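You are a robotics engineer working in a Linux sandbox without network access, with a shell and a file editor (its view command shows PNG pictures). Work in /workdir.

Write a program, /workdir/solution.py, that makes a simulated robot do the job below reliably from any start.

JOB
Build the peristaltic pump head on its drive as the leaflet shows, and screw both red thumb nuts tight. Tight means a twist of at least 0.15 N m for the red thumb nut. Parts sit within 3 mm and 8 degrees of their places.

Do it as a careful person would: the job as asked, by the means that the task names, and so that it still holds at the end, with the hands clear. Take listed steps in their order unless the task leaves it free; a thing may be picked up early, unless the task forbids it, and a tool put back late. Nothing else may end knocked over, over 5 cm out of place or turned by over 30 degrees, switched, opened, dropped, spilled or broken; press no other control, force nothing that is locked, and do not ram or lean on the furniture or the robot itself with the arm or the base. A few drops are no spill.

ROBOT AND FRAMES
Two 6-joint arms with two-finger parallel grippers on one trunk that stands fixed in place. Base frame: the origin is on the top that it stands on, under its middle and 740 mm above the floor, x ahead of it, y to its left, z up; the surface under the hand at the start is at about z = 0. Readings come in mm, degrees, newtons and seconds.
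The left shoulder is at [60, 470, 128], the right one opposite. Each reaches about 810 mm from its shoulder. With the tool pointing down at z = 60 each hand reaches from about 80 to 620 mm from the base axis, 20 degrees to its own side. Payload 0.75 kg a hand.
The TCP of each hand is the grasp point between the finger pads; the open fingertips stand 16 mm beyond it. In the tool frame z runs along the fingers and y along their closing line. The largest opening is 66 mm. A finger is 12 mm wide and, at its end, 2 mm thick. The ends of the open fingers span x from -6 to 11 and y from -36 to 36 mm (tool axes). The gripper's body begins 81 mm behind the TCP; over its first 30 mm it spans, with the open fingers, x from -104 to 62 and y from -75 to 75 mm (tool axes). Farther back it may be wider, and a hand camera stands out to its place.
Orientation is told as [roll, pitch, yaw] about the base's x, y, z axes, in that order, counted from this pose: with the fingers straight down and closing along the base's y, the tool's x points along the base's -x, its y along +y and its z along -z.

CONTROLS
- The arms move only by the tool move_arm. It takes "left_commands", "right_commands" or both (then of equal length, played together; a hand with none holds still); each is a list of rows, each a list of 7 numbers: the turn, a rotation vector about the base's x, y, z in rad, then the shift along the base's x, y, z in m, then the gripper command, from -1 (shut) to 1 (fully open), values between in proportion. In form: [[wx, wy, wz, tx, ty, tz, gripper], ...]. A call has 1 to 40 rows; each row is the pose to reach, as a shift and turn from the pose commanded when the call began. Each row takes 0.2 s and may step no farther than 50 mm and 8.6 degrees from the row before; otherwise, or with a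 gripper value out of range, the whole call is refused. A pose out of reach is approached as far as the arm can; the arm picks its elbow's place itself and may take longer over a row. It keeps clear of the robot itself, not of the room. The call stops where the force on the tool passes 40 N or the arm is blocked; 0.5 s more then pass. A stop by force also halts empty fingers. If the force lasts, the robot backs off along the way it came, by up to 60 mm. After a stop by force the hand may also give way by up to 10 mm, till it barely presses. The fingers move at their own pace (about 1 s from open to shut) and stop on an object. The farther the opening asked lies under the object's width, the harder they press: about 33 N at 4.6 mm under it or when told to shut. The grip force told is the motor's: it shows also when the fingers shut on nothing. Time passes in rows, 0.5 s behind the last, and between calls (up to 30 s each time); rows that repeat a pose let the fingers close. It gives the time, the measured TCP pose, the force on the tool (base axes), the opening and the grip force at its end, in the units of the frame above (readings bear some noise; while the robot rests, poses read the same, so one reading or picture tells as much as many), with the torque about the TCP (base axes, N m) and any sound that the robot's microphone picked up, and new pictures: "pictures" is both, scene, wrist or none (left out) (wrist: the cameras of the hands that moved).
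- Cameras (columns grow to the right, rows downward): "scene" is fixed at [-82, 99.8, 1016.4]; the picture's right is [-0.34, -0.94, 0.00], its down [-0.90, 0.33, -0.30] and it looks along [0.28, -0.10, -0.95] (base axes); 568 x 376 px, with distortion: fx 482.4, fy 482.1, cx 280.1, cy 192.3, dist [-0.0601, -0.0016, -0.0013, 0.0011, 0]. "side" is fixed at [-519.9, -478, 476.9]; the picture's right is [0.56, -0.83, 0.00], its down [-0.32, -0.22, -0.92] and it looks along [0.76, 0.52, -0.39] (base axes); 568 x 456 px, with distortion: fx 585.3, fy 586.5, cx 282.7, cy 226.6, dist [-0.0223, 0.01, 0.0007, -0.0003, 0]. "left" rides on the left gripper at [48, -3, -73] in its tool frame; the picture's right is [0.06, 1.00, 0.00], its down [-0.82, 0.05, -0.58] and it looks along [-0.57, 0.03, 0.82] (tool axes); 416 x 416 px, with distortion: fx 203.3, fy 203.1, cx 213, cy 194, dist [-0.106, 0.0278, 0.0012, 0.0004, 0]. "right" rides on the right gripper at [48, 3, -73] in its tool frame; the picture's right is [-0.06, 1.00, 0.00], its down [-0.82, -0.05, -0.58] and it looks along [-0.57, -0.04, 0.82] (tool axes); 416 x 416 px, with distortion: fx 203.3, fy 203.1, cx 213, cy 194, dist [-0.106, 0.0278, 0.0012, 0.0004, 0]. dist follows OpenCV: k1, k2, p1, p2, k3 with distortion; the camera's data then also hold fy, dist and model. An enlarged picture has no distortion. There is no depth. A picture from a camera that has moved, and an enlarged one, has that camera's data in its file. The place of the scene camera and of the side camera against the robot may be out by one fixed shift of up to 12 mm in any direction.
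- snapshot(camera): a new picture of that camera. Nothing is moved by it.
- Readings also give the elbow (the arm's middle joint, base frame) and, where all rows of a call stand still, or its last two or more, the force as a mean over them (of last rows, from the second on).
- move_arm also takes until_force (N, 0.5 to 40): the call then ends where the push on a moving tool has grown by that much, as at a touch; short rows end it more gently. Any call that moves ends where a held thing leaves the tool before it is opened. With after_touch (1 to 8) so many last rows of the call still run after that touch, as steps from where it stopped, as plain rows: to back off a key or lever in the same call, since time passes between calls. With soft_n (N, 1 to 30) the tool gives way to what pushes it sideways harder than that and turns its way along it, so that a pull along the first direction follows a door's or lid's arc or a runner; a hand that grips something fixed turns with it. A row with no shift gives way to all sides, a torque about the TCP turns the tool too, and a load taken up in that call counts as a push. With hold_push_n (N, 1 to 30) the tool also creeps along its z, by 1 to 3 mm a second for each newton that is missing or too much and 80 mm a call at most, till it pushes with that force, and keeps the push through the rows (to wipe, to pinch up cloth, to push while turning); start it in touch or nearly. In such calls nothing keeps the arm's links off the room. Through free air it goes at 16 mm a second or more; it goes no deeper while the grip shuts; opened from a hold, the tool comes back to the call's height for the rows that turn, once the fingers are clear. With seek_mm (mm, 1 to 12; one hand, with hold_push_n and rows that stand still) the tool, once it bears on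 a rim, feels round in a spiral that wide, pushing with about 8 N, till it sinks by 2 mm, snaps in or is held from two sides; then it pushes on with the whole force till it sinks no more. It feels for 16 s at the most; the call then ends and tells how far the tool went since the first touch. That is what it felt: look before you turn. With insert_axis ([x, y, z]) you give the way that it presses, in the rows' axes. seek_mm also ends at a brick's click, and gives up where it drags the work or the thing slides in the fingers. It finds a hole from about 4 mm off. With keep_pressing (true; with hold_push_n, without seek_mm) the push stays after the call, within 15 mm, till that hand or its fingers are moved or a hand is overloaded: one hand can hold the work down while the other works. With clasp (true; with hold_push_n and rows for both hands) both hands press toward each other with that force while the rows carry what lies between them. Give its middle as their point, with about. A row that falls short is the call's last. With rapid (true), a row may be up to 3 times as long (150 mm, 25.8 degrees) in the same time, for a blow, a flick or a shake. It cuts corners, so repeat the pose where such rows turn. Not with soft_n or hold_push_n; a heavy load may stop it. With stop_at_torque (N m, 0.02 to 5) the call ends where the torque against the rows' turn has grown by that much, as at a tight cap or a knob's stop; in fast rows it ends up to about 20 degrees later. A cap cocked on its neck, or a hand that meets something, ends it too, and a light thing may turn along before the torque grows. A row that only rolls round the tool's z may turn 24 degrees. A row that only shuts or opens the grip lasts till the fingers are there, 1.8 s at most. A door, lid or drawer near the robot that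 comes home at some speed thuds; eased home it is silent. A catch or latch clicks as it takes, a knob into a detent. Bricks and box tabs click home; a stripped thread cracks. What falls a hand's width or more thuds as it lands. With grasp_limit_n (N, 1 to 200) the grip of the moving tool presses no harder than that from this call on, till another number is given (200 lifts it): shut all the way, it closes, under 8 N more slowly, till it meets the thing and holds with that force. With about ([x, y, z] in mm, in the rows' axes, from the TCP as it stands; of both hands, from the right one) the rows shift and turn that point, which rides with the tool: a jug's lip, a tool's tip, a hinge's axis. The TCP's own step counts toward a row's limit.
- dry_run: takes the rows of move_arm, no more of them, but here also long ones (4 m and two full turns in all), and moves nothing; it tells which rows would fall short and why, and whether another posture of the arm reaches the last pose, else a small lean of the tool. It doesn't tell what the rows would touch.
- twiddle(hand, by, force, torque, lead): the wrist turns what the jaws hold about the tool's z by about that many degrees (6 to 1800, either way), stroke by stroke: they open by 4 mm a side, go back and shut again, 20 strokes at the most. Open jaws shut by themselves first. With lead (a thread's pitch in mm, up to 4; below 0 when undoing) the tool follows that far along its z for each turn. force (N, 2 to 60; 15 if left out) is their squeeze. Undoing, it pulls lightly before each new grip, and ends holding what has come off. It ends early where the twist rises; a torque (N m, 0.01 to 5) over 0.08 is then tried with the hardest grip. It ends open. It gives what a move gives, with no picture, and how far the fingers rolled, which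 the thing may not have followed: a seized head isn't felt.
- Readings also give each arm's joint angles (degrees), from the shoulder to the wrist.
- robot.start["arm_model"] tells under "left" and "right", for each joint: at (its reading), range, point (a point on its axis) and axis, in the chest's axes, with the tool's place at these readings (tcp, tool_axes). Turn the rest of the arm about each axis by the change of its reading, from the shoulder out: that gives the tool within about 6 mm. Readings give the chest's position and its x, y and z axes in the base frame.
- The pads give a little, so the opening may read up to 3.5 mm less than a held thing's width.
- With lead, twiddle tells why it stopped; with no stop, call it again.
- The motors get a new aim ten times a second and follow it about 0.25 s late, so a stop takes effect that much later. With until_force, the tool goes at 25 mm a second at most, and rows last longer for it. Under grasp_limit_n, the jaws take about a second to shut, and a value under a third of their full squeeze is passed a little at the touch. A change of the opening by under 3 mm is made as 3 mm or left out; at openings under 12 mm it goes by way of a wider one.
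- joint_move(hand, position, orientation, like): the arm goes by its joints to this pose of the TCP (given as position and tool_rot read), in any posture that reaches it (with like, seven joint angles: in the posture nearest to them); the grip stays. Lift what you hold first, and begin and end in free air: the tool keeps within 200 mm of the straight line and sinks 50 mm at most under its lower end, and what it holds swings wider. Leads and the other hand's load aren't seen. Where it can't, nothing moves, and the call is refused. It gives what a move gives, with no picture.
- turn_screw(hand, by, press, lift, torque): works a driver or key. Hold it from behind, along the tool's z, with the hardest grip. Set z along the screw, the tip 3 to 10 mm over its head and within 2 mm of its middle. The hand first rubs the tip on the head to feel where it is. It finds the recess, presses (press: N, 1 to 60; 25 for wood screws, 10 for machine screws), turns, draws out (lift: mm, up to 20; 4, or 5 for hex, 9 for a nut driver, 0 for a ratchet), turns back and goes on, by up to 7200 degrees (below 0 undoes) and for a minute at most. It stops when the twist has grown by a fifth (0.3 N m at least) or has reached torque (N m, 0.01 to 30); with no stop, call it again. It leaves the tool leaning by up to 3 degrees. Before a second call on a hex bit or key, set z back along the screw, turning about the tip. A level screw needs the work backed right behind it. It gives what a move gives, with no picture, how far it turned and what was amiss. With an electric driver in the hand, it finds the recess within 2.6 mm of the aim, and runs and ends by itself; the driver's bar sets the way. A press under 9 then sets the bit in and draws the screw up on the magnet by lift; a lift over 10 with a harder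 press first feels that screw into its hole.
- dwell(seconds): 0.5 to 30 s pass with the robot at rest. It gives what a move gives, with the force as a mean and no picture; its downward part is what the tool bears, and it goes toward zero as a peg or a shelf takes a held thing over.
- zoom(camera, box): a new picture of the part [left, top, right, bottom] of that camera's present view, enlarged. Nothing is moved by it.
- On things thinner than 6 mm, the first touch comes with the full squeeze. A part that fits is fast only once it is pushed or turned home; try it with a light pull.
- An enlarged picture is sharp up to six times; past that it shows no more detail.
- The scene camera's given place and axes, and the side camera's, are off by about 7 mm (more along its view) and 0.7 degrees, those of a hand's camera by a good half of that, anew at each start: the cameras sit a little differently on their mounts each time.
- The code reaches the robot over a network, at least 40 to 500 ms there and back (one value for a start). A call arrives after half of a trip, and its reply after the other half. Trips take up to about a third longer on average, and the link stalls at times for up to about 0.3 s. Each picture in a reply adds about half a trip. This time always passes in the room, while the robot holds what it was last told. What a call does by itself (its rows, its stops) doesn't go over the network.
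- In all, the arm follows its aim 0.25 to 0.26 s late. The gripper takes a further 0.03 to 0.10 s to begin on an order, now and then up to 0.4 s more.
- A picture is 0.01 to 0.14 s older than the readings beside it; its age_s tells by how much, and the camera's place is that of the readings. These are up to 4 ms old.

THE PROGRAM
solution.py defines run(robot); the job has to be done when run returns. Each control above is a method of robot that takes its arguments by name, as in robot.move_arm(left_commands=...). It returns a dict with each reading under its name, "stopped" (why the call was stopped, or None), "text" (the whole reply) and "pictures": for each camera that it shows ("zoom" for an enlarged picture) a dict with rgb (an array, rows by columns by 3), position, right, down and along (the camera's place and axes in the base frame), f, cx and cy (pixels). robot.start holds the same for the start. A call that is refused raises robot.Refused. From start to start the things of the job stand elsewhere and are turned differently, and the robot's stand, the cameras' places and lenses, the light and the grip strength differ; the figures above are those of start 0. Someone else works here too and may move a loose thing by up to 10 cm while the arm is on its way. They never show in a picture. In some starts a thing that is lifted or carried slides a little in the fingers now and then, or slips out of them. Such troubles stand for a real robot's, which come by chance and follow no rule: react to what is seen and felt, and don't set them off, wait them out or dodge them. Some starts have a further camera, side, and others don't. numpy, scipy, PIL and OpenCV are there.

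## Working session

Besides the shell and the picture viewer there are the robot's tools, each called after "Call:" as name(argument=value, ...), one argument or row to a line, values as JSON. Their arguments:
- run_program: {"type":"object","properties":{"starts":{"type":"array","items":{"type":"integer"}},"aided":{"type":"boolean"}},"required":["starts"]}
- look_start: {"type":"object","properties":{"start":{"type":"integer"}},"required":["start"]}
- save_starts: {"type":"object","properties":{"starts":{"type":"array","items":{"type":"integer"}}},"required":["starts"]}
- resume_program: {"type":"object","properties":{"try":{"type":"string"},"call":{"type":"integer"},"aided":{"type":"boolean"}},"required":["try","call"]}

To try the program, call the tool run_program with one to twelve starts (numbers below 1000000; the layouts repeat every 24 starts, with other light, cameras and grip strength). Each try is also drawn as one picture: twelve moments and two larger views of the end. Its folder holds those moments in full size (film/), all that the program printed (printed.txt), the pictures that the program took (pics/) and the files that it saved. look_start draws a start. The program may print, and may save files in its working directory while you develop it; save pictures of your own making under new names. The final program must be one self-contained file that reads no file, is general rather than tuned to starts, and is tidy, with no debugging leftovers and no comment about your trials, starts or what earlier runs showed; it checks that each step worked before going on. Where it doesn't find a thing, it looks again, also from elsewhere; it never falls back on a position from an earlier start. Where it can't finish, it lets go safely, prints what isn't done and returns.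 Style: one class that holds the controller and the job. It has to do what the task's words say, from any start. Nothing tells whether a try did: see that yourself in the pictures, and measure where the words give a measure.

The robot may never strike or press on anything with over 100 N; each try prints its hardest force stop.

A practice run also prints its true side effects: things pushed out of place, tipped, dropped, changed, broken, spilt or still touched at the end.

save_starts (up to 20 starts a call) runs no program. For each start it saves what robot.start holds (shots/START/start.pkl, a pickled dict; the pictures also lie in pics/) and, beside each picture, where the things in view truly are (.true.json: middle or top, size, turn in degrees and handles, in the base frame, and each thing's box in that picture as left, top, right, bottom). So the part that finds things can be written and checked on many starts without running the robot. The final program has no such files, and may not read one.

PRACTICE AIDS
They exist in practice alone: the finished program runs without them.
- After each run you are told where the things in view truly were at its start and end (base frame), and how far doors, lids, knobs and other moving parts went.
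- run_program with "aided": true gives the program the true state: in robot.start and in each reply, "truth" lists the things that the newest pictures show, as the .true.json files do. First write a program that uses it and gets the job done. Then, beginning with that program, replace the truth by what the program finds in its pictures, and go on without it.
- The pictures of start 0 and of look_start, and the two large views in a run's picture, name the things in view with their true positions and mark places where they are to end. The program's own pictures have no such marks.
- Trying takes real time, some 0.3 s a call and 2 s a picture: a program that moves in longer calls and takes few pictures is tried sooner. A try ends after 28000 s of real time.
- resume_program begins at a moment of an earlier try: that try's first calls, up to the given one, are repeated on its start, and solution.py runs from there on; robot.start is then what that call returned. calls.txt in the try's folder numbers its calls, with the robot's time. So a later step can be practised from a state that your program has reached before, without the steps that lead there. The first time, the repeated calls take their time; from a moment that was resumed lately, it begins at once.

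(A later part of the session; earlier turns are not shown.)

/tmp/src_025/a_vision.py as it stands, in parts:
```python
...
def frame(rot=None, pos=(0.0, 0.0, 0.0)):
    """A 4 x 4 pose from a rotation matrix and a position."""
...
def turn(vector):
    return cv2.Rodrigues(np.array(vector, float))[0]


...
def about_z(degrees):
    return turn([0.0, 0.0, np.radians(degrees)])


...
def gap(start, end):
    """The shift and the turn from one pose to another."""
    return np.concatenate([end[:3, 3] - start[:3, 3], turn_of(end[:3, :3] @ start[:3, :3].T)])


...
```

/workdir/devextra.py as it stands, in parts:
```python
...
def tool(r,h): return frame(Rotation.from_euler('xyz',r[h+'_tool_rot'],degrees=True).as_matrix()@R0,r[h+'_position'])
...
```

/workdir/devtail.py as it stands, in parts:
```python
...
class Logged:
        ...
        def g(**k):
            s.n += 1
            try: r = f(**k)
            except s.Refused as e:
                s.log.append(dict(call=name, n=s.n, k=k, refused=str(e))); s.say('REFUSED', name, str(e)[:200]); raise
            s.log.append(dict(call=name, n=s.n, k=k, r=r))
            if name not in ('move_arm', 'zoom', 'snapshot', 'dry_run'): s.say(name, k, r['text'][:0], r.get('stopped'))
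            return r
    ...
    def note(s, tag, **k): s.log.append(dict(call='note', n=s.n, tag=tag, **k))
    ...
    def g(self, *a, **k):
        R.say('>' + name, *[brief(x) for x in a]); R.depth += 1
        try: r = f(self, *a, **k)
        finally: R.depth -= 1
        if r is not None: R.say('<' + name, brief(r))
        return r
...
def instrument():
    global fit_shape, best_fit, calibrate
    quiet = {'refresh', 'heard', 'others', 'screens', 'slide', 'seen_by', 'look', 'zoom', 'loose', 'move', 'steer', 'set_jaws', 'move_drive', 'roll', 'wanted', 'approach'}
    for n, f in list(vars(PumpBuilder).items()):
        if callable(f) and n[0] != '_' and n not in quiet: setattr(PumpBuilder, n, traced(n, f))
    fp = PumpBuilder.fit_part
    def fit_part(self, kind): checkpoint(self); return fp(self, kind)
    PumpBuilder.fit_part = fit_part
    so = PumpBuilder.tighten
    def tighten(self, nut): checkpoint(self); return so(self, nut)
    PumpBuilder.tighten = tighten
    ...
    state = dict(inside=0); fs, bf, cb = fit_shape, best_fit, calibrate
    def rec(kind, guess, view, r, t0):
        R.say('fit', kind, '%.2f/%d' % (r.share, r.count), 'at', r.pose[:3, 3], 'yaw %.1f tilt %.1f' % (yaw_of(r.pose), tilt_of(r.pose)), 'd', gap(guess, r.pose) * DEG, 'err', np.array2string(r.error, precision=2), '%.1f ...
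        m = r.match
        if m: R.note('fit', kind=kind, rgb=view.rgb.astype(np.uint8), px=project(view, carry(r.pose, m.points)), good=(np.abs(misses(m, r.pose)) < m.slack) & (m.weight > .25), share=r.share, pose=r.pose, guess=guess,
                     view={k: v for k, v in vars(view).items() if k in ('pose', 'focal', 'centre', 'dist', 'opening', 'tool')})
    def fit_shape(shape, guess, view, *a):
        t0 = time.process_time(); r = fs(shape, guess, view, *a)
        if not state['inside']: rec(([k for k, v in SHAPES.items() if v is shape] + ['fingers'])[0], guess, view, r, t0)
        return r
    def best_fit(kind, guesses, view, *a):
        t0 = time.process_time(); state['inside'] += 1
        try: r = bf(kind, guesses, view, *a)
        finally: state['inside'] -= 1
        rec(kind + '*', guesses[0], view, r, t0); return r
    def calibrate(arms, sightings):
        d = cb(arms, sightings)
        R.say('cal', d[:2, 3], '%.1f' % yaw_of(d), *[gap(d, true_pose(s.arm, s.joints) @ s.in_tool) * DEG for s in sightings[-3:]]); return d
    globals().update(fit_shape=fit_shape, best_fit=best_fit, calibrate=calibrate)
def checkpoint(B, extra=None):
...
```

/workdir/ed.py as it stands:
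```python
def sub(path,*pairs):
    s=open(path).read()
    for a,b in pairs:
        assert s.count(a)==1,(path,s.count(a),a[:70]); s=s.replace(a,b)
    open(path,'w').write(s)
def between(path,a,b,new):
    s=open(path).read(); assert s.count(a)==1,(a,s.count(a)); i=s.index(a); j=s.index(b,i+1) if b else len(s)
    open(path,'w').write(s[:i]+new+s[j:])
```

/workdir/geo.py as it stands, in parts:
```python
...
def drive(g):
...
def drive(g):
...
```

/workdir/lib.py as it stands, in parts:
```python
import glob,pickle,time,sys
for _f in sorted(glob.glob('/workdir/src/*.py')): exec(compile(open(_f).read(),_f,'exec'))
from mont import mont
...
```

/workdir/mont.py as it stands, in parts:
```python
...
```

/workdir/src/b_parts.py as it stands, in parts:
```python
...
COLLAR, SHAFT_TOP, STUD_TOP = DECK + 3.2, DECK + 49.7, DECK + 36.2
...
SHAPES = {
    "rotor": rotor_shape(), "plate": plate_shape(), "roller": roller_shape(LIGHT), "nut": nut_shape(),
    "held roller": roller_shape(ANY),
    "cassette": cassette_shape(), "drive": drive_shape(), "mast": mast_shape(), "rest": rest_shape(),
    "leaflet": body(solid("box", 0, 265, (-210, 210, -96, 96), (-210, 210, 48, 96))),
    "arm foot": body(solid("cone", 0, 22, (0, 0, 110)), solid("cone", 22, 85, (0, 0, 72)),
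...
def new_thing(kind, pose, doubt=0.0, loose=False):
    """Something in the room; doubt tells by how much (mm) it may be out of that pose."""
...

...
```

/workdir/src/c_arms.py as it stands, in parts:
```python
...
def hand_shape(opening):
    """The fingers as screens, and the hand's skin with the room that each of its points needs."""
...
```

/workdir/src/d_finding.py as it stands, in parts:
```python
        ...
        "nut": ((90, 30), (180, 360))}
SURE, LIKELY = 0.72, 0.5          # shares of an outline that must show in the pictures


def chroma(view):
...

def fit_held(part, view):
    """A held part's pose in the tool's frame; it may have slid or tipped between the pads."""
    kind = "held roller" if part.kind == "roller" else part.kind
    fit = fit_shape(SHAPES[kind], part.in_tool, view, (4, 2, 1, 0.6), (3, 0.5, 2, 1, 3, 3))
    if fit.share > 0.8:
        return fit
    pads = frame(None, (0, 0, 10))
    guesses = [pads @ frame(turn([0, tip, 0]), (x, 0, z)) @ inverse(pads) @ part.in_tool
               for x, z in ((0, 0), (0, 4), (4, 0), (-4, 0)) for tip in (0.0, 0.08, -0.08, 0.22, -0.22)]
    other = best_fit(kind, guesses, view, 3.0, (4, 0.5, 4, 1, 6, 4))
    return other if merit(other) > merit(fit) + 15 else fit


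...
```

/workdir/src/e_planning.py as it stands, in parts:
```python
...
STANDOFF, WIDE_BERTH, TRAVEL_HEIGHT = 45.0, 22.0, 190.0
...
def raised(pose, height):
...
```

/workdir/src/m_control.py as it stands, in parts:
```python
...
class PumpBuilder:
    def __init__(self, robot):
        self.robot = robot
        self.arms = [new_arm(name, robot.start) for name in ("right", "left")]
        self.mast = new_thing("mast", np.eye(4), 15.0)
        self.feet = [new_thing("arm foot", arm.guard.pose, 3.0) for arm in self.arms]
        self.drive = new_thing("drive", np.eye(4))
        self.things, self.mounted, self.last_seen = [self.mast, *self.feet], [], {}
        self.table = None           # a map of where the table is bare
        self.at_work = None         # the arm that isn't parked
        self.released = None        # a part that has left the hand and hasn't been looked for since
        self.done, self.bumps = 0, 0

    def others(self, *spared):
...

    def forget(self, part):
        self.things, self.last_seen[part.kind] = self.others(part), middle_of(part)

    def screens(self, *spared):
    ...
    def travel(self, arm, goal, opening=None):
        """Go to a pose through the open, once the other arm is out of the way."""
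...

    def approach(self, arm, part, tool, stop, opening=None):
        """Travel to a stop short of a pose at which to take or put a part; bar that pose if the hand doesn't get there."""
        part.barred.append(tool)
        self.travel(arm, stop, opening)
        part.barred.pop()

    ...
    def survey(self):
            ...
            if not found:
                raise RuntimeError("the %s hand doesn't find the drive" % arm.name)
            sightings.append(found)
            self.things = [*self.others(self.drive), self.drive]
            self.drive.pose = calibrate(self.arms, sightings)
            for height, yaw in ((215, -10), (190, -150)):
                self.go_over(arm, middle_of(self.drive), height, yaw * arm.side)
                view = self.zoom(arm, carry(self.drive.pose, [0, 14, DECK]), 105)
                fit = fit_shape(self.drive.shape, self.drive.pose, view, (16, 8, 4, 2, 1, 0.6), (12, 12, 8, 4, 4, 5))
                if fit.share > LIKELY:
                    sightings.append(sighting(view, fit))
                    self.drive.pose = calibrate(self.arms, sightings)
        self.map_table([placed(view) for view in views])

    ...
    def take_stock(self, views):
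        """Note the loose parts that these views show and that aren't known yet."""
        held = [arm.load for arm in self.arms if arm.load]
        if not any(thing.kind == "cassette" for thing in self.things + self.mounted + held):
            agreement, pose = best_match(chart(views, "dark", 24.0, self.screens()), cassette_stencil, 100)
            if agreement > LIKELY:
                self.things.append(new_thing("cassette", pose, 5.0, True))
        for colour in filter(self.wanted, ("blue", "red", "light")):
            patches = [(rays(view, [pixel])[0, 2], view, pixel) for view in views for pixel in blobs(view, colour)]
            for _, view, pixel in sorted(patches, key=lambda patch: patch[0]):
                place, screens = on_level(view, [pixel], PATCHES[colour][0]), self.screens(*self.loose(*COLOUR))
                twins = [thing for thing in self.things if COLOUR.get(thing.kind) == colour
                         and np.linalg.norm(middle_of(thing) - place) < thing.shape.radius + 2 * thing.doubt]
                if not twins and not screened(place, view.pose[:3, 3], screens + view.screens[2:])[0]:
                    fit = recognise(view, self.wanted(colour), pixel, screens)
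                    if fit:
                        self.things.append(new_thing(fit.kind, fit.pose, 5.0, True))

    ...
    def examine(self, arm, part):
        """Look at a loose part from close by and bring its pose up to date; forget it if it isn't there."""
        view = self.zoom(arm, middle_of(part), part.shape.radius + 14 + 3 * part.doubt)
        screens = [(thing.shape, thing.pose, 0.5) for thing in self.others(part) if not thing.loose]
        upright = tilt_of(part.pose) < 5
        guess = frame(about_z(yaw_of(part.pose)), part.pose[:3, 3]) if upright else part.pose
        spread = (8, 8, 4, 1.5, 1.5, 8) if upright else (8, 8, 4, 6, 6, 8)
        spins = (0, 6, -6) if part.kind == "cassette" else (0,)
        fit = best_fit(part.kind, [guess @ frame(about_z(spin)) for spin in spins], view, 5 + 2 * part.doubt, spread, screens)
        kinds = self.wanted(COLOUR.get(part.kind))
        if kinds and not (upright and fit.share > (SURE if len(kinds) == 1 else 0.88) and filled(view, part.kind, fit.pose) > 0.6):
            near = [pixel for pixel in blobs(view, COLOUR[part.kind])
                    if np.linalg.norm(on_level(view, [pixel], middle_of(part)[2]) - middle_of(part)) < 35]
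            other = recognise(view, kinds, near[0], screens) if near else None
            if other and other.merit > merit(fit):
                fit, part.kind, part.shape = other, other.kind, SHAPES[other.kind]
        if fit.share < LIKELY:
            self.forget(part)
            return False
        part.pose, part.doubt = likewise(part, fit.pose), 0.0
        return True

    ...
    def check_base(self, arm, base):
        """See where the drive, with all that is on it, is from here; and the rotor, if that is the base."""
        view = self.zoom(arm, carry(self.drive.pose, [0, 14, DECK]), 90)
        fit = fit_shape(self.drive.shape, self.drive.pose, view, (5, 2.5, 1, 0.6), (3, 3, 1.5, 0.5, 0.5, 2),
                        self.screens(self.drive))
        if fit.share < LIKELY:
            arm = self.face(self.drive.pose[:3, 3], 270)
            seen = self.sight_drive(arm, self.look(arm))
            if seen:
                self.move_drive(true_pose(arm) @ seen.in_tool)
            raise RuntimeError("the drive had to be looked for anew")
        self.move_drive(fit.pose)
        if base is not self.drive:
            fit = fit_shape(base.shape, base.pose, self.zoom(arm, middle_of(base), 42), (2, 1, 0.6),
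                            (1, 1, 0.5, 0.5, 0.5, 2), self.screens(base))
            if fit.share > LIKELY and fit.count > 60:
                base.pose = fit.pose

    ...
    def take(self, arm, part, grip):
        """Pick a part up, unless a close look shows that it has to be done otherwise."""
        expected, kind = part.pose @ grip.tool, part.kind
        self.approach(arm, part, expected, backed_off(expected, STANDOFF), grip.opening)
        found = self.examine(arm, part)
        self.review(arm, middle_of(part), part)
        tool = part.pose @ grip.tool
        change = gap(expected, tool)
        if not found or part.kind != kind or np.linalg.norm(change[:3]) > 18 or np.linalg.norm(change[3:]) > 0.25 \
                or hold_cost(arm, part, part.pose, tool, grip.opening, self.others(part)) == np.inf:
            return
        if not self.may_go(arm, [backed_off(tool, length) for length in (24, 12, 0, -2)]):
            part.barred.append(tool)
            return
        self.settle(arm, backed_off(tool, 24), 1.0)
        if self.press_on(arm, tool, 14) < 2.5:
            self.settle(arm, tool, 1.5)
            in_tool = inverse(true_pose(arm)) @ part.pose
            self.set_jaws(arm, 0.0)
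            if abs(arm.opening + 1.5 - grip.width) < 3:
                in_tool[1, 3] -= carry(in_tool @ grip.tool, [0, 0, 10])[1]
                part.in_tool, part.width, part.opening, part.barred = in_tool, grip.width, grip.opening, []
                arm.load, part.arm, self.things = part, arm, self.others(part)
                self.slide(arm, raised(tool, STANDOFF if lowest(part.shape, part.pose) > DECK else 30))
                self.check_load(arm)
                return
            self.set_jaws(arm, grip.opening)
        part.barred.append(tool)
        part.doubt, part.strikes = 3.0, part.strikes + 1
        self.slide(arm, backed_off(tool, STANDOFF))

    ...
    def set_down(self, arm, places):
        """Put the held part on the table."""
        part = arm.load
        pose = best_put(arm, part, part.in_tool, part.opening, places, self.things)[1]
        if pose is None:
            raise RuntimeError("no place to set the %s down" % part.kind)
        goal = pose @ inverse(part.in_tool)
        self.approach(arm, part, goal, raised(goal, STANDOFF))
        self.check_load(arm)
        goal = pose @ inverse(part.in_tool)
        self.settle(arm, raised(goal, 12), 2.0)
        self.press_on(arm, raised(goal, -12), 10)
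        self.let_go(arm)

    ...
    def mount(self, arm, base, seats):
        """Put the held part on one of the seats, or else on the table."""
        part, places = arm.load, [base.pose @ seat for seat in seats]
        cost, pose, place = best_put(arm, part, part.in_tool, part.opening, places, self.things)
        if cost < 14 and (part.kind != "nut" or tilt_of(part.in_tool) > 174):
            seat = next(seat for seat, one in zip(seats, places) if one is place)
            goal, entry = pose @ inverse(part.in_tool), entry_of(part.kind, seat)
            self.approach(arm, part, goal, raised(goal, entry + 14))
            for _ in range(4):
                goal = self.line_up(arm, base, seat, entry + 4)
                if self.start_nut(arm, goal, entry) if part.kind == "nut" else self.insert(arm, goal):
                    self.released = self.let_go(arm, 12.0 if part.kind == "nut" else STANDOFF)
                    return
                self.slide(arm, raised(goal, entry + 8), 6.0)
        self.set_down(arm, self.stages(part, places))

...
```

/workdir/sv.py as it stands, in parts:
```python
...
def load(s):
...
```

```bash
cd /workdir && export OMP_NUM_THREADS=1; cat > nv.py <<'EOF'
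from lib import *
def notes(run): return [e for e in pickle.load(open('runs/%s/log.pkl'%run,'rb')) if e['call']=='note' and e['tag']=='fit']
def view_from(e):
    v=SimpleNamespace(**e['view'],rgb=e['rgb'].astype(np.float32),masks=None)
    if not hasattr(v,'screens'): v.screens=[(f,v.tool,0.6) for f in hand_shape(round(v.opening)).fingers] if hasattr(v,'tool') else []
    return v
EOF
cat > q1.py <<'EOF'
from nv import *
N=notes('029_start148')
for n in (136,141):
    e=[x for x in N if x['n']==n][0]; v=view_from(e); g=e['guess']
    v.screens.append((SHAPES['roller'],v.tool@frame(turn([np.pi,0,0]),(1.9,0.1,23.2)),1.0))
    sc=[(SHAPES['rotor'],g@frame(None,(0,0,COLLAR)),0.4)]
    for sh in [(0,0,0)]+[s*3*np.eye(3)[i] for i in range(3) for s in (1,-1)]:
      for reaches in ((5,2.5,1,.6),(2.5,1,.6)):
        f=fit_shape(SHAPES['drive'],frame(None,sh)@g,v,reaches,(3,3,1.5,.5,.5,2),sc)
        print(n,sh,len(reaches),'%.2f/%d'%(f.share,f.count),gap(g,f.pose)*[1,1,1,57,57,57])
N=notes('029_start154')
e=[x for x in N if x['n']==222][0]; v=view_from(e); g=e['guess']
for sh in [(0,0,0)]+[s*7*np.eye(3)[i] for i in range(3) for s in (1,-1)]:
    f=best_fit('cassette',[frame(None,sh)@g],v,8,(8,8,4,1.5,1.5,8))
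    print(sh,'%.2f/%d'%(f.share,f.count),gap(g,f.pose)*[1,1,1,57,57,57])
EOF
python3 q1.py
```

```text
136 (0, 0, 0) 4 0.45/156 [ 0.85 -1.1   1.34 -0.28  0.16 -0.78]
136 (0, 0, 0) 3 0.54/189 [ 0.68 -1.49  1.41 -0.86 -0.27 -0.24]
136 [3. 0. 0.] 4 0.46/157 [ 0.9  -1.08  1.29 -0.26  0.13 -0.8 ]
136 [3. 0. 0.] 3 0.31/97 [ 3.29 -1.17  0.76 -0.06  0.2   1.1 ]
136 [-3. -0. -0.] 4 0.58/181 [ 0.44 -1.3   1.22 -0.54 -0.26 -0.42]
136 [-3. -0. -0.] 3 0.25/81 [-4.12 -0.83  0.2  -0.13  0.24  0.27]
136 [0. 3. 0.] 4 0.44/153 [ 0.85 -1.09  1.33 -0.28  0.15 -0.79]
136 [0. 3. 0.] 3 0.25/88 [ 0.5   2.85  1.14 -0.04  0.04  0.02]
136 [-0. -3. -0.] 4 0.46/159 [ 0.84 -1.11  1.33 -0.29  0.16 -0.78]
136 [-0. -3. -0.] 3 0.43/149 [ 0.58 -1.21  1.09  0.07 -0.11 -0.12]
136 [0. 0. 3.] 4 0.43/149 [ 0.87 -1.15  1.45 -0.35  0.12 -0.77]
136 [0. 0. 3.] 3 0.54/191 [ 0.86 -1.59  1.58 -1.06 -0.35 -0.29]
136 [-0. -0. -3.] 4 0.42/145 [ 1.25 -0.86  0.72 -0.11 -0.16 -0.88]
136 [-0. -0. -3.] 3 0.44/151 [ 1.03  0.43 -1.39  0.22 -0.15 -0.31]
141 (0, 0, 0) 4 0.46/153 [ 1.08 -1.29  1.84 -0.35  0.11 -0.69]
141 (0, 0, 0) 3 0.54/185 [ 1.12 -1.66  1.95 -0.84 -0.41 -0.13]
141 [3. 0. 0.] 4 0.45/152 [ 1.13 -1.27  1.83 -0.33  0.07 -0.73]
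141 [3. 0. 0.] 3 0.26/91 [ 2.2   0.26 -0.98 -0.03  0.    0.14]
141 [-3. -0. -0.] 4 0.45/152 [ 0.64 -1.42  1.58 -0.3  -0.29 -0.37]
141 [-3. -0. -0.] 3 0.23/70 [-4.05 -0.17 -0.58  0.08  0.1   0.52]
141 [0. 3. 0.] 4 0.45/152 [ 1.1  -1.27  1.84 -0.33  0.09 -0.72]
141 [0. 3. 0.] 3 0.26/89 [ 0.05  2.7   0.86 -0.03  0.24 -0.31]
141 [-0. -3. -0.] 4 0.46/154 [ 1.08 -1.31  1.83 -0.36  0.1  -0.69]
141 [-0. -3. -0.] 3 0.45/153 [ 0.58 -1.32  1.48 -0.03 -0.15 -0.37]
141 [0. 0. 3.] 4 0.44/149 [ 1.08 -1.28  1.92 -0.34  0.11 -0.7 ]
141 [0. 0. 3.] 3 0.55/188 [ 1.31 -1.69  2.15 -0.95 -0.52 -0.09]
141 [-0. -0. -3.] 4 0.47/157 [ 1.17 -1.3   1.73 -0.33  0.03 -0.76]
141 [-0. -0. -3.] 3 0.39/133 [ 0.75 -0.56  0.2  -0.27  0.15  0.01]
(0, 0, 0) 0.77/118 [-0.86 -1.49 -0.05  0.18  0.62  2.92]
[7. 0. 0.] 0.29/42 [ 5.67 -2.66  0.43 -0.34 -0.88  2.43]
[-7. -0. -0.] 0.79/122 [-0.82 -1.5   0.01  0.17  0.68  2.91]
[0. 7. 0.] 0.26/38 [ 4.04  2.39 -3.06  0.18  0.04  0.09]
[-0. -7. -0.] 0.79/123 [-0.82 -1.49  0.    0.24  0.7   2.89]
[0. 0. 7.] 0.75/116 [-0.84 -1.49  0.02  0.1   0.54  2.96]
[-0. -0. -7.] 0.28/41 [ 4.81  0.16 -3.11  0.33  0.12  5.07]
```

```bash
cd /workdir && export OMP_NUM_THREADS=1; cat > /tmp/e.py <<'EOF'
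from ed import *
sub('src/d_finding.py',
('''SURE, LIKELY = 0.72, 0.5          # shares of an outline that must show in the pictures
''','''SURE, LIKELY = 0.72, 0.5          # shares of an outline that must show in the pictures
AROUND = np.array([(0, 0, 0), (1, 0, 0), (-1, 0, 0), (0, 1, 0), (0, -1, 0)])
'''),
('''def fit_held(part, view):''','''def fit_near(shape, guess, view, reaches, spread, screens=()):
    """A fit that is tried again from all round the guess unless it is a good one."""
    fit = fit_shape(shape, guess, view, reaches, spread, screens)
    if fit.share > 0.64:
        return fit
    return max((fit_shape(shape, frame(None, shift) @ guess, view, ladder, spread, screens)
                for shift in 0.6 * reaches[0] * AROUND for ladder in (reaches, reaches[1:])), key=merit)


def fit_held(part, view):'''))
sub('src/m_control.py',
('''        fit = best_fit(part.kind, [guess @ frame(about_z(spin)) for spin in spins], view, 5 + 2 * part.doubt, spread, screens)
''','''        guesses = [frame(None, shift) @ guess @ frame(about_z(spin)) for shift in (2 + part.doubt) * AROUND for spin in spins]
        fit = best_fit(part.kind, guesses, view, 5 + 0.6 * part.doubt, spread, screens)
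'''),
('''        fit = fit_shape(self.drive.shape, self.drive.pose, view, (5, 2.5, 1, 0.6), (3, 3, 1.5, 0.5, 0.5, 2),
                        self.screens(self.drive))
        if fit.share < LIKELY:''','''        fit = fit_near(self.drive.shape, self.drive.pose, view, (5, 2.5, 1, 0.6), (3, 3, 1.5, 0.6, 0.6, 2),
                       self.screens(self.drive))
        if fit.share < 0.42:'''),
('''                fit = fit_shape(self.drive.shape, self.drive.pose, view, (16, 8, 4, 2, 1, 0.6), (12, 12, 8, 4, 4, 5))''',
'''                fit = fit_near(self.drive.shape, self.drive.pose, view, (16, 8, 4, 2, 1, 0.6), (12, 12, 8, 4, 4, 5))'''),
('''        self.done, self.bumps = 0, 0
''','''        self.barred = []            # poses of a tool that have come to nothing since a part was last taken
        self.done, self.bumps = 0, 0
'''),
('''    def forget(self, part):''','''    def note(self, kind, pose):
        self.things.append(new_thing(kind, pose, 5.0, True))
        self.things[-1].barred = self.barred

    def forget(self, part):'''),
('''                self.things.append(new_thing("cassette", pose, 5.0, True))''','''                self.note("cassette", pose)'''),
('''                        self.things.append(new_thing(fit.kind, fit.pose, 5.0, True))''','''                        self.note(fit.kind, fit.pose)'''),
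('''        found = self.examine(arm, part)
        self.review''','''        found = self.examine(arm, part)
        if not found:
            self.barred.append(expected)
        self.review'''),
('''        part.barred.append(tool)
        self.travel(arm, stop, opening)
        part.barred.pop()''','''        self.barred.append(tool)
        self.travel(arm, stop, opening)
        self.barred.pop()'''),
('''    def approach(self, arm, part, tool, stop, opening=None):''','''    def approach(self, arm, tool, stop, opening=None):'''),
('self.approach(arm, part, expected,','self.approach(arm, expected,'),
('self.approach(arm, part, goal, raised(goal, STANDOFF))','self.approach(arm, goal, raised(goal, STANDOFF))'),
('self.approach(arm, part, goal, raised(goal, entry + 14))','self.approach(arm, goal, raised(goal, entry + 14))'),
('''            part.barred.append(tool)
            return''','''            self.barred.append(tool)
            return'''),
('''                part.in_tool, part.width, part.opening, part.barred = in_tool, grip.width, grip.opening, []
''','''                part.in_tool, part.width, part.opening = in_tool, grip.width, grip.opening
                self.barred.clear()
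'''),
('''        part.barred.append(tool)
        part.doubt, part.strikes''','''        self.barred.append(tool)
        part.doubt, part.strikes'''))
sub('devtail.py',("if k in ('pose', 'focal', 'centre', 'dist', 'opening', 'tool')})","if k in ('pose', 'focal', 'centre', 'dist', 'opening', 'tool', 'screens')}, args=a)"),
("def rec(kind, guess, view, r, t0):","def rec(kind, guess, view, r, t0, a=()):"),
("[0], guess, view, r, t0)","[0], guess, view, r, t0, a)"),("guesses[0], view, r, t0)","guesses[0], view, r, t0, a)"),
("global fit_shape, best_fit, calibrate","global fit_shape, best_fit, calibrate, fit_near"),
("    def calibrate(arms, sightings):","""    fn = fit_near
    def fit_near(shape, guess, view, *a):
        t0 = time.process_time(); state['inside'] += 1
        try: r = fn(shape, guess, view, *a)
        finally: state['inside'] -= 1
        rec([k for k, v in SHAPES.items() if v is shape][0], guess, view, r, t0, a); return r
    def calibrate(arms, sightings):"""),
("calibrate=calibrate)","calibrate=calibrate, fit_near=fit_near)"),
("'wanted', 'approach'","'wanted', 'approach', 'note'"))
EOF
PYTHONPATH=. python3 /tmp/e.py && ./build.sh devtail.py; for r in 029_start146 029_start148; do echo == $r; awk '/>tighten/{f=1} f' runs/$r/trace.txt | grep -E ">tighten|<stroke|<run_down|<seated|fit_part|PRINT" | cut -c1-120 | tr -s ' ' | tr '\n' ';'; echo; done
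```

```text
1947 solution.py
== 029_start146
290 >tighten nut[102.8 -71.1 96.5];300 <stroke [];309 <stroke [];317 <stroke [];325 <stroke [];332 <stroke [];340 <stroke [];350 <stroke [0.3 0.3];351 <run_down True;355 <seated True;355 >fit_part nut;380 <seated True;380 >tighten nut[165.5 -67.9 108.4];391 <stroke [];399 <stroke [];407 <stroke [];417 <stroke [];425 <stroke [];432 <stroke [];446 <stroke [5];447 <run_down True;451 <seated True;
== 029_start148
284 >tighten nut[270.9 144.8 97.3];294 <stroke [];302 <stroke [];310 <stroke [];318 <stroke [];326 <stroke [];341 <stroke [];357 <stroke [0.1 0.3 0.2];358 <run_down True;362 <seated True;362 >fit_part nut;388 <seated True;388 >tighten nut[271.5 81.9 109. ];398 <stroke [];406 <stroke [];413 <stroke [];420 <stroke [];427 <stroke [];437 <stroke [];454 <stroke [4];465 <stroke [5];466 <run_down True;470 <seated True;
```

Call:
run_program(
  starts=[176,182,190,173],
)

```text
start 176: the program ran to its end; ended at 1017 s after 599 calls; force stops 0; side effects: none; picture: runs/030_start176/film.png
truly, at the start (base frame, mm): pump drive middle [225.0, 49.0, 58.0], turned -9.0 degrees; rotor middle [129.0, -98.0, 25.0], turned 28.0 degrees; rotor plate middle [183.0, -194.0, 22.0], turned -84.0 degrees; roller middle [37.0, -108.0, 10.0], turned 14.0 degrees; roller middle [326.0, -281.0, 10.0], turned 90.0 degrees; roller middle [97.0, -318.0, 10.0], turned 171.0 degrees; roller middle [277.0, -243.0, 10.0], turned -168.0 degrees; tube cassette middle [105.0, 238.0, 13.0], turned -174.0 degrees; red thumb nut middle [20.0, 141.0, 7.0], turned 86.0 degrees; red thumb nut middle [191.0, 229.0, 7.0], turned -144.0 degrees; pump head leaflet middle [425.0, 42.0, 133.0], turned -90.0 degrees; rotor rest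 middle [178.0, -151.0, 9.0], turned -84.0 degrees
truly, at the end (base frame, mm): pump drive middle [218.0, 54.0, 58.0], turned -10.0 degrees; rotor middle [216.0, 40.0, 85.0], turned -99.0 degrees; rotor plate middle [216.0, 41.0, 99.0], turned -9.0 degrees; roller middle [212.0, 20.0, 85.0], turned 13.0 degrees; roller middle [219.0, 61.0, 85.0], turned 79.0 degrees; roller middle [195.0, 44.0, 85.0], turned -106.0 degrees; roller middle [236.0, 37.0, 85.0], turned 168.0 degrees; tube cassette middle [218.0, 54.0, 79.0], turned -10.0 degrees; red thumb nut middle [216.0, 40.0, 110.0], turned 44.0 degrees; red thumb nut middle [227.0, 103.0, 99.0], turned 150.0 degrees; rotor rest middle [178.0, -151.0, 9.0], turned -84.0 degrees; pump head leaflet middle [425.0, 42.0, 133.0], turned -90.0 degrees
the nut isn't made out on its thread
the fingers have lost the nut
the drive had to be looked for anew
the fingers have lost the nut
the fingers have lost the nut
the fingers have lost the nut
done 8

start 182: the program ran to its end; ended at 675 s after 469 calls; force stops 0; side effects: none; picture: runs/030_start182/film.png
truly, at the start (base frame, mm): pump drive middle [194.0, 60.0, 58.0], turned -90.0 degrees; rotor middle [260.0, -138.0, 23.0], turned -25.0 degrees; rotor plate middle [211.0, -242.0, 22.0], turned -91.0 degrees; roller middle [228.0, -65.0, 10.0], turned -163.0 degrees; roller middle [69.0, -196.0, 10.0], turned 47.0 degrees; roller middle [138.0, -262.0, 10.0], turned 115.0 degrees; roller middle [48.0, -284.0, 10.0], turned 35.0 degrees; tube cassette middle [130.0, 260.0, 13.0], turned 79.0 degrees; red thumb nut middle [33.0, 98.0, 7.0], turned 70.0 degrees; red thumb nut middle [134.0, -80.0, 7.0], turned -84.0 degrees; rotor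 rest middle [212.0, -198.0, 9.0], turned -91.0 degrees
truly, at the end (base frame, mm): pump drive middle [194.0, 64.0, 58.0], turned -89.0 degrees; rotor middle [181.0, 63.0, 85.0], turned -179.0 degrees; rotor plate middle [181.0, 63.0, 99.0], turned -89.0 degrees; roller middle [160.0, 63.0, 85.0], turned 18.0 degrees; roller middle [180.0, 84.0, 85.0], turned 62.0 degrees; roller middle [181.0, 43.0, 85.0], turned 115.0 degrees; roller middle [202.0, 64.0, 85.0], turned 96.0 degrees; tube cassette middle [194.0, 64.0, 79.0], turned -89.0 degrees; red thumb nut middle [180.0, 64.0, 110.0], turned 41.0 degrees; red thumb nut middle [244.0, 65.0, 99.0], turned -61.0 degrees; rotor rest middle [212.0, -199.0, 9.0], turned -91.0 degrees
done 9

start 190: the program ran to its end; ended at 908 s after 493 calls; force stops 0; side effects: none; picture: runs/030_start190/film.png
truly, at the start (base frame, mm): pump drive middle [149.0, 96.0, 58.0], turned -170.0 degrees; rotor middle [58.0, -312.0, 29.0], turned -8.0 degrees; rotor plate middle [260.0, -217.0, 22.0], turned -84.0 degrees; roller middle [122.0, 222.0, 10.0], turned -120.0 degrees; roller middle [164.0, -73.0, 10.0], turned 23.0 degrees; roller middle [65.0, -293.0, 10.0], turned -175.0 degrees; roller middle [300.0, 19.0, 10.0], turned 66.0 degrees; tube cassette middle [240.0, 284.0, 13.0], turned -104.0 degrees; red thumb nut middle [294.0, 115.0, 7.0], turned 3.0 degrees; red thumb nut middle [112.0, -62.0, 7.0], turned 130.0 degrees; pump head leaflet middle [436.0, 51.0, 133.0], turned -87.0 degrees; rotor rest middle [255.0, -173.0, 9.0], turned -84.0 degrees
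truly, at the end (base frame, mm): pump drive middle [149.0, 96.0, 58.0], turned -170.0 degrees; rotor middle [147.0, 110.0, 85.0], turned 10.0 degrees; rotor plate middle [147.0, 110.0, 99.0], turned -170.0 degrees; roller middle [151.0, 89.0, 85.0], turned 164.0 degrees; roller middle [168.0, 113.0, 85.0], turned -146.0 degrees; roller middle [144.0, 130.0, 85.0], turned -24.0 degrees; roller middle [126.0, 106.0, 85.0], turned 60.0 degrees; tube cassette middle [149.0, 96.0, 79.0], turned -170.0 degrees; red thumb nut middle [147.0, 110.0, 110.0], turned 17.0 degrees; red thumb nut middle [158.0, 47.0, 99.0], turned 72.0 degrees; rotor rest middle [255.0, -173.0, 9.0], turned -84.0 degrees; pump head leaflet middle [436.0, 51.0, 133.0], turned -87.0 degrees
done 9

start 173: the program ran to its end; ended at 783 s after 477 calls; force stops 0; side effects: none; picture: runs/030_start173/film.png
truly, at the start (base frame, mm): pump drive middle [196.0, 77.0, 58.0], turned 177.0 degrees; rotor middle [1.0, -192.0, 16.0], turned 23.0 degrees; rotor plate middle [287.0, -247.0, 22.0], turned -85.0 degrees; roller middle [-20.0, 192.0, 10.0], turned 155.0 degrees; roller middle [71.0, 173.0, 10.0], turned -21.0 degrees; roller middle [188.0, -277.0, 10.0], turned -111.0 degrees; roller middle [268.0, -54.0, 10.0], turned -142.0 degrees; tube cassette middle [134.0, 273.0, 13.0], turned 16.0 degrees; red thumb nut middle [-2.0, 337.0, 7.0], turned -153.0 degrees; red thumb nut middle [6.0, 142.0, 7.0], turned 68.0 degrees; rotor rest middle [283.0, -204.0, 9.0], turned -85.0 degrees; pump head leaflet middle [497.0, 19.0, 133.0], turned -92.0 degrees
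truly, at the end (base frame, mm): pump drive middle [168.0, 9.0, 58.0], turned -59.0 degrees; rotor middle [156.0, 1.0, 85.0], turned -152.0 degrees; rotor plate middle [156.0, 1.0, 99.0], turned -152.0 degrees; roller middle [137.0, -8.0, 85.0], turned -22.0 degrees; roller middle [174.0, 11.0, 85.0], turned 63.0 degrees; roller middle [146.0, 20.0, 85.0], turned 157.0 degrees; tube cassette middle [168.0, 8.0, 79.0], turned -59.0 degrees; red thumb nut middle [293.0, -4.0, 7.0], turned -19.0 degrees; red thumb nut middle [210.0, 35.0, 99.0], turned 113.0 degrees; rotor rest middle [283.0, -204.0, 9.0], turned -85.0 degrees
the fingers have lost the nut
the fingers have lost the nut
the fingers have lost the nut
the fingers have lost the nut
the nut isn't made out on its thread
the drive had to be looked for anew
done 7
```

```bash
cd /workdir; grep -nE "CHECKPOINT|PRINT|>tighten" runs/030_start173/trace.txt runs/030_start176/trace.txt | cut -c1-140
```

```text
runs/030_start173/trace.txt:83: 23   CHECKPOINT 23
runs/030_start173/trace.txt:270: 85   CHECKPOINT 85
runs/030_start173/trace.txt:354:120   CHECKPOINT 120
runs/030_start173/trace.txt:443:159   CHECKPOINT 159
runs/030_start173/trace.txt:513:184   CHECKPOINT 184
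runs/030_start173/trace.txt:586:210   CHECKPOINT 210
runs/030_start173/trace.txt:674:246   CHECKPOINT 246
runs/030_start173/trace.txt:762:280   CHECKPOINT 280
runs/030_start173/trace.txt:883:322   CHECKPOINT 322
runs/030_start173/trace.txt:884:322   >tighten nut[193.2  27.8  97.4]
runs/030_start173/trace.txt:982:389    PRINT the fingers have lost the nut
runs/030_start173/trace.txt:1005:404    PRINT the fingers have lost the nut
runs/030_start173/trace.txt:1034:425    PRINT the fingers have lost the nut
runs/030_start173/trace.txt:1058:441    PRINT the fingers have lost the nut
runs/030_start173/trace.txt:1095:468    PRINT the nut isn't made out on its thread
runs/030_start173/trace.txt:1112:475    PRINT the drive had to be looked for anew
runs/030_start173/trace.txt:1115:476  PRINT Gave up: a nut isn't tight on its seat. Not done: nut, nut.
runs/030_start176/trace.txt:84: 23   CHECKPOINT 23
runs/030_start176/trace.txt:205: 65   CHECKPOINT 65
runs/030_start176/trace.txt:288:100   CHECKPOINT 100
runs/030_start176/trace.txt:364:129   CHECKPOINT 129
runs/030_start176/trace.txt:444:161   CHECKPOINT 161
runs/030_start176/trace.txt:577:217   CHECKPOINT 217
runs/030_start176/trace.txt:690:262   CHECKPOINT 262
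runs/030_start176/trace.txt:782:299   CHECKPOINT 299
runs/030_start176/trace.txt:853:326   CHECKPOINT 326
runs/030_start176/trace.txt:854:326   >tighten nut[230.9  97.8  96.8]
runs/030_start176/trace.txt:971:410    PRINT the nut isn't made out on its thread
runs/030_start176/trace.txt:1007:431   CHECKPOINT 431
runs/030_start176/trace.txt:1072:455   CHECKPOINT 455
runs/030_start176/trace.txt:1073:455   >tighten nut[221.6  39.3 108.2]
runs/030_start176/trace.txt:1174:525    PRINT the fingers have lost the nut
runs/030_start176/trace.txt:1190:531    PRINT the drive had to be looked for anew
runs/030_start176/trace.txt:1216:549    PRINT the fingers have lost the nut
runs/030_start176/trace.txt:1234:559    PRINT the fingers have lost the nut
runs/030_start176/trace.txt:1263:580    PRINT the fingers have lost the nut
runs/030_start176/trace.txt:1288:597    PRINT the fingers have lost the nut
runs/030_start176/trace.txt:1290:598  PRINT Gave up: a nut isn't tight on its seat. Not done: nut.
```

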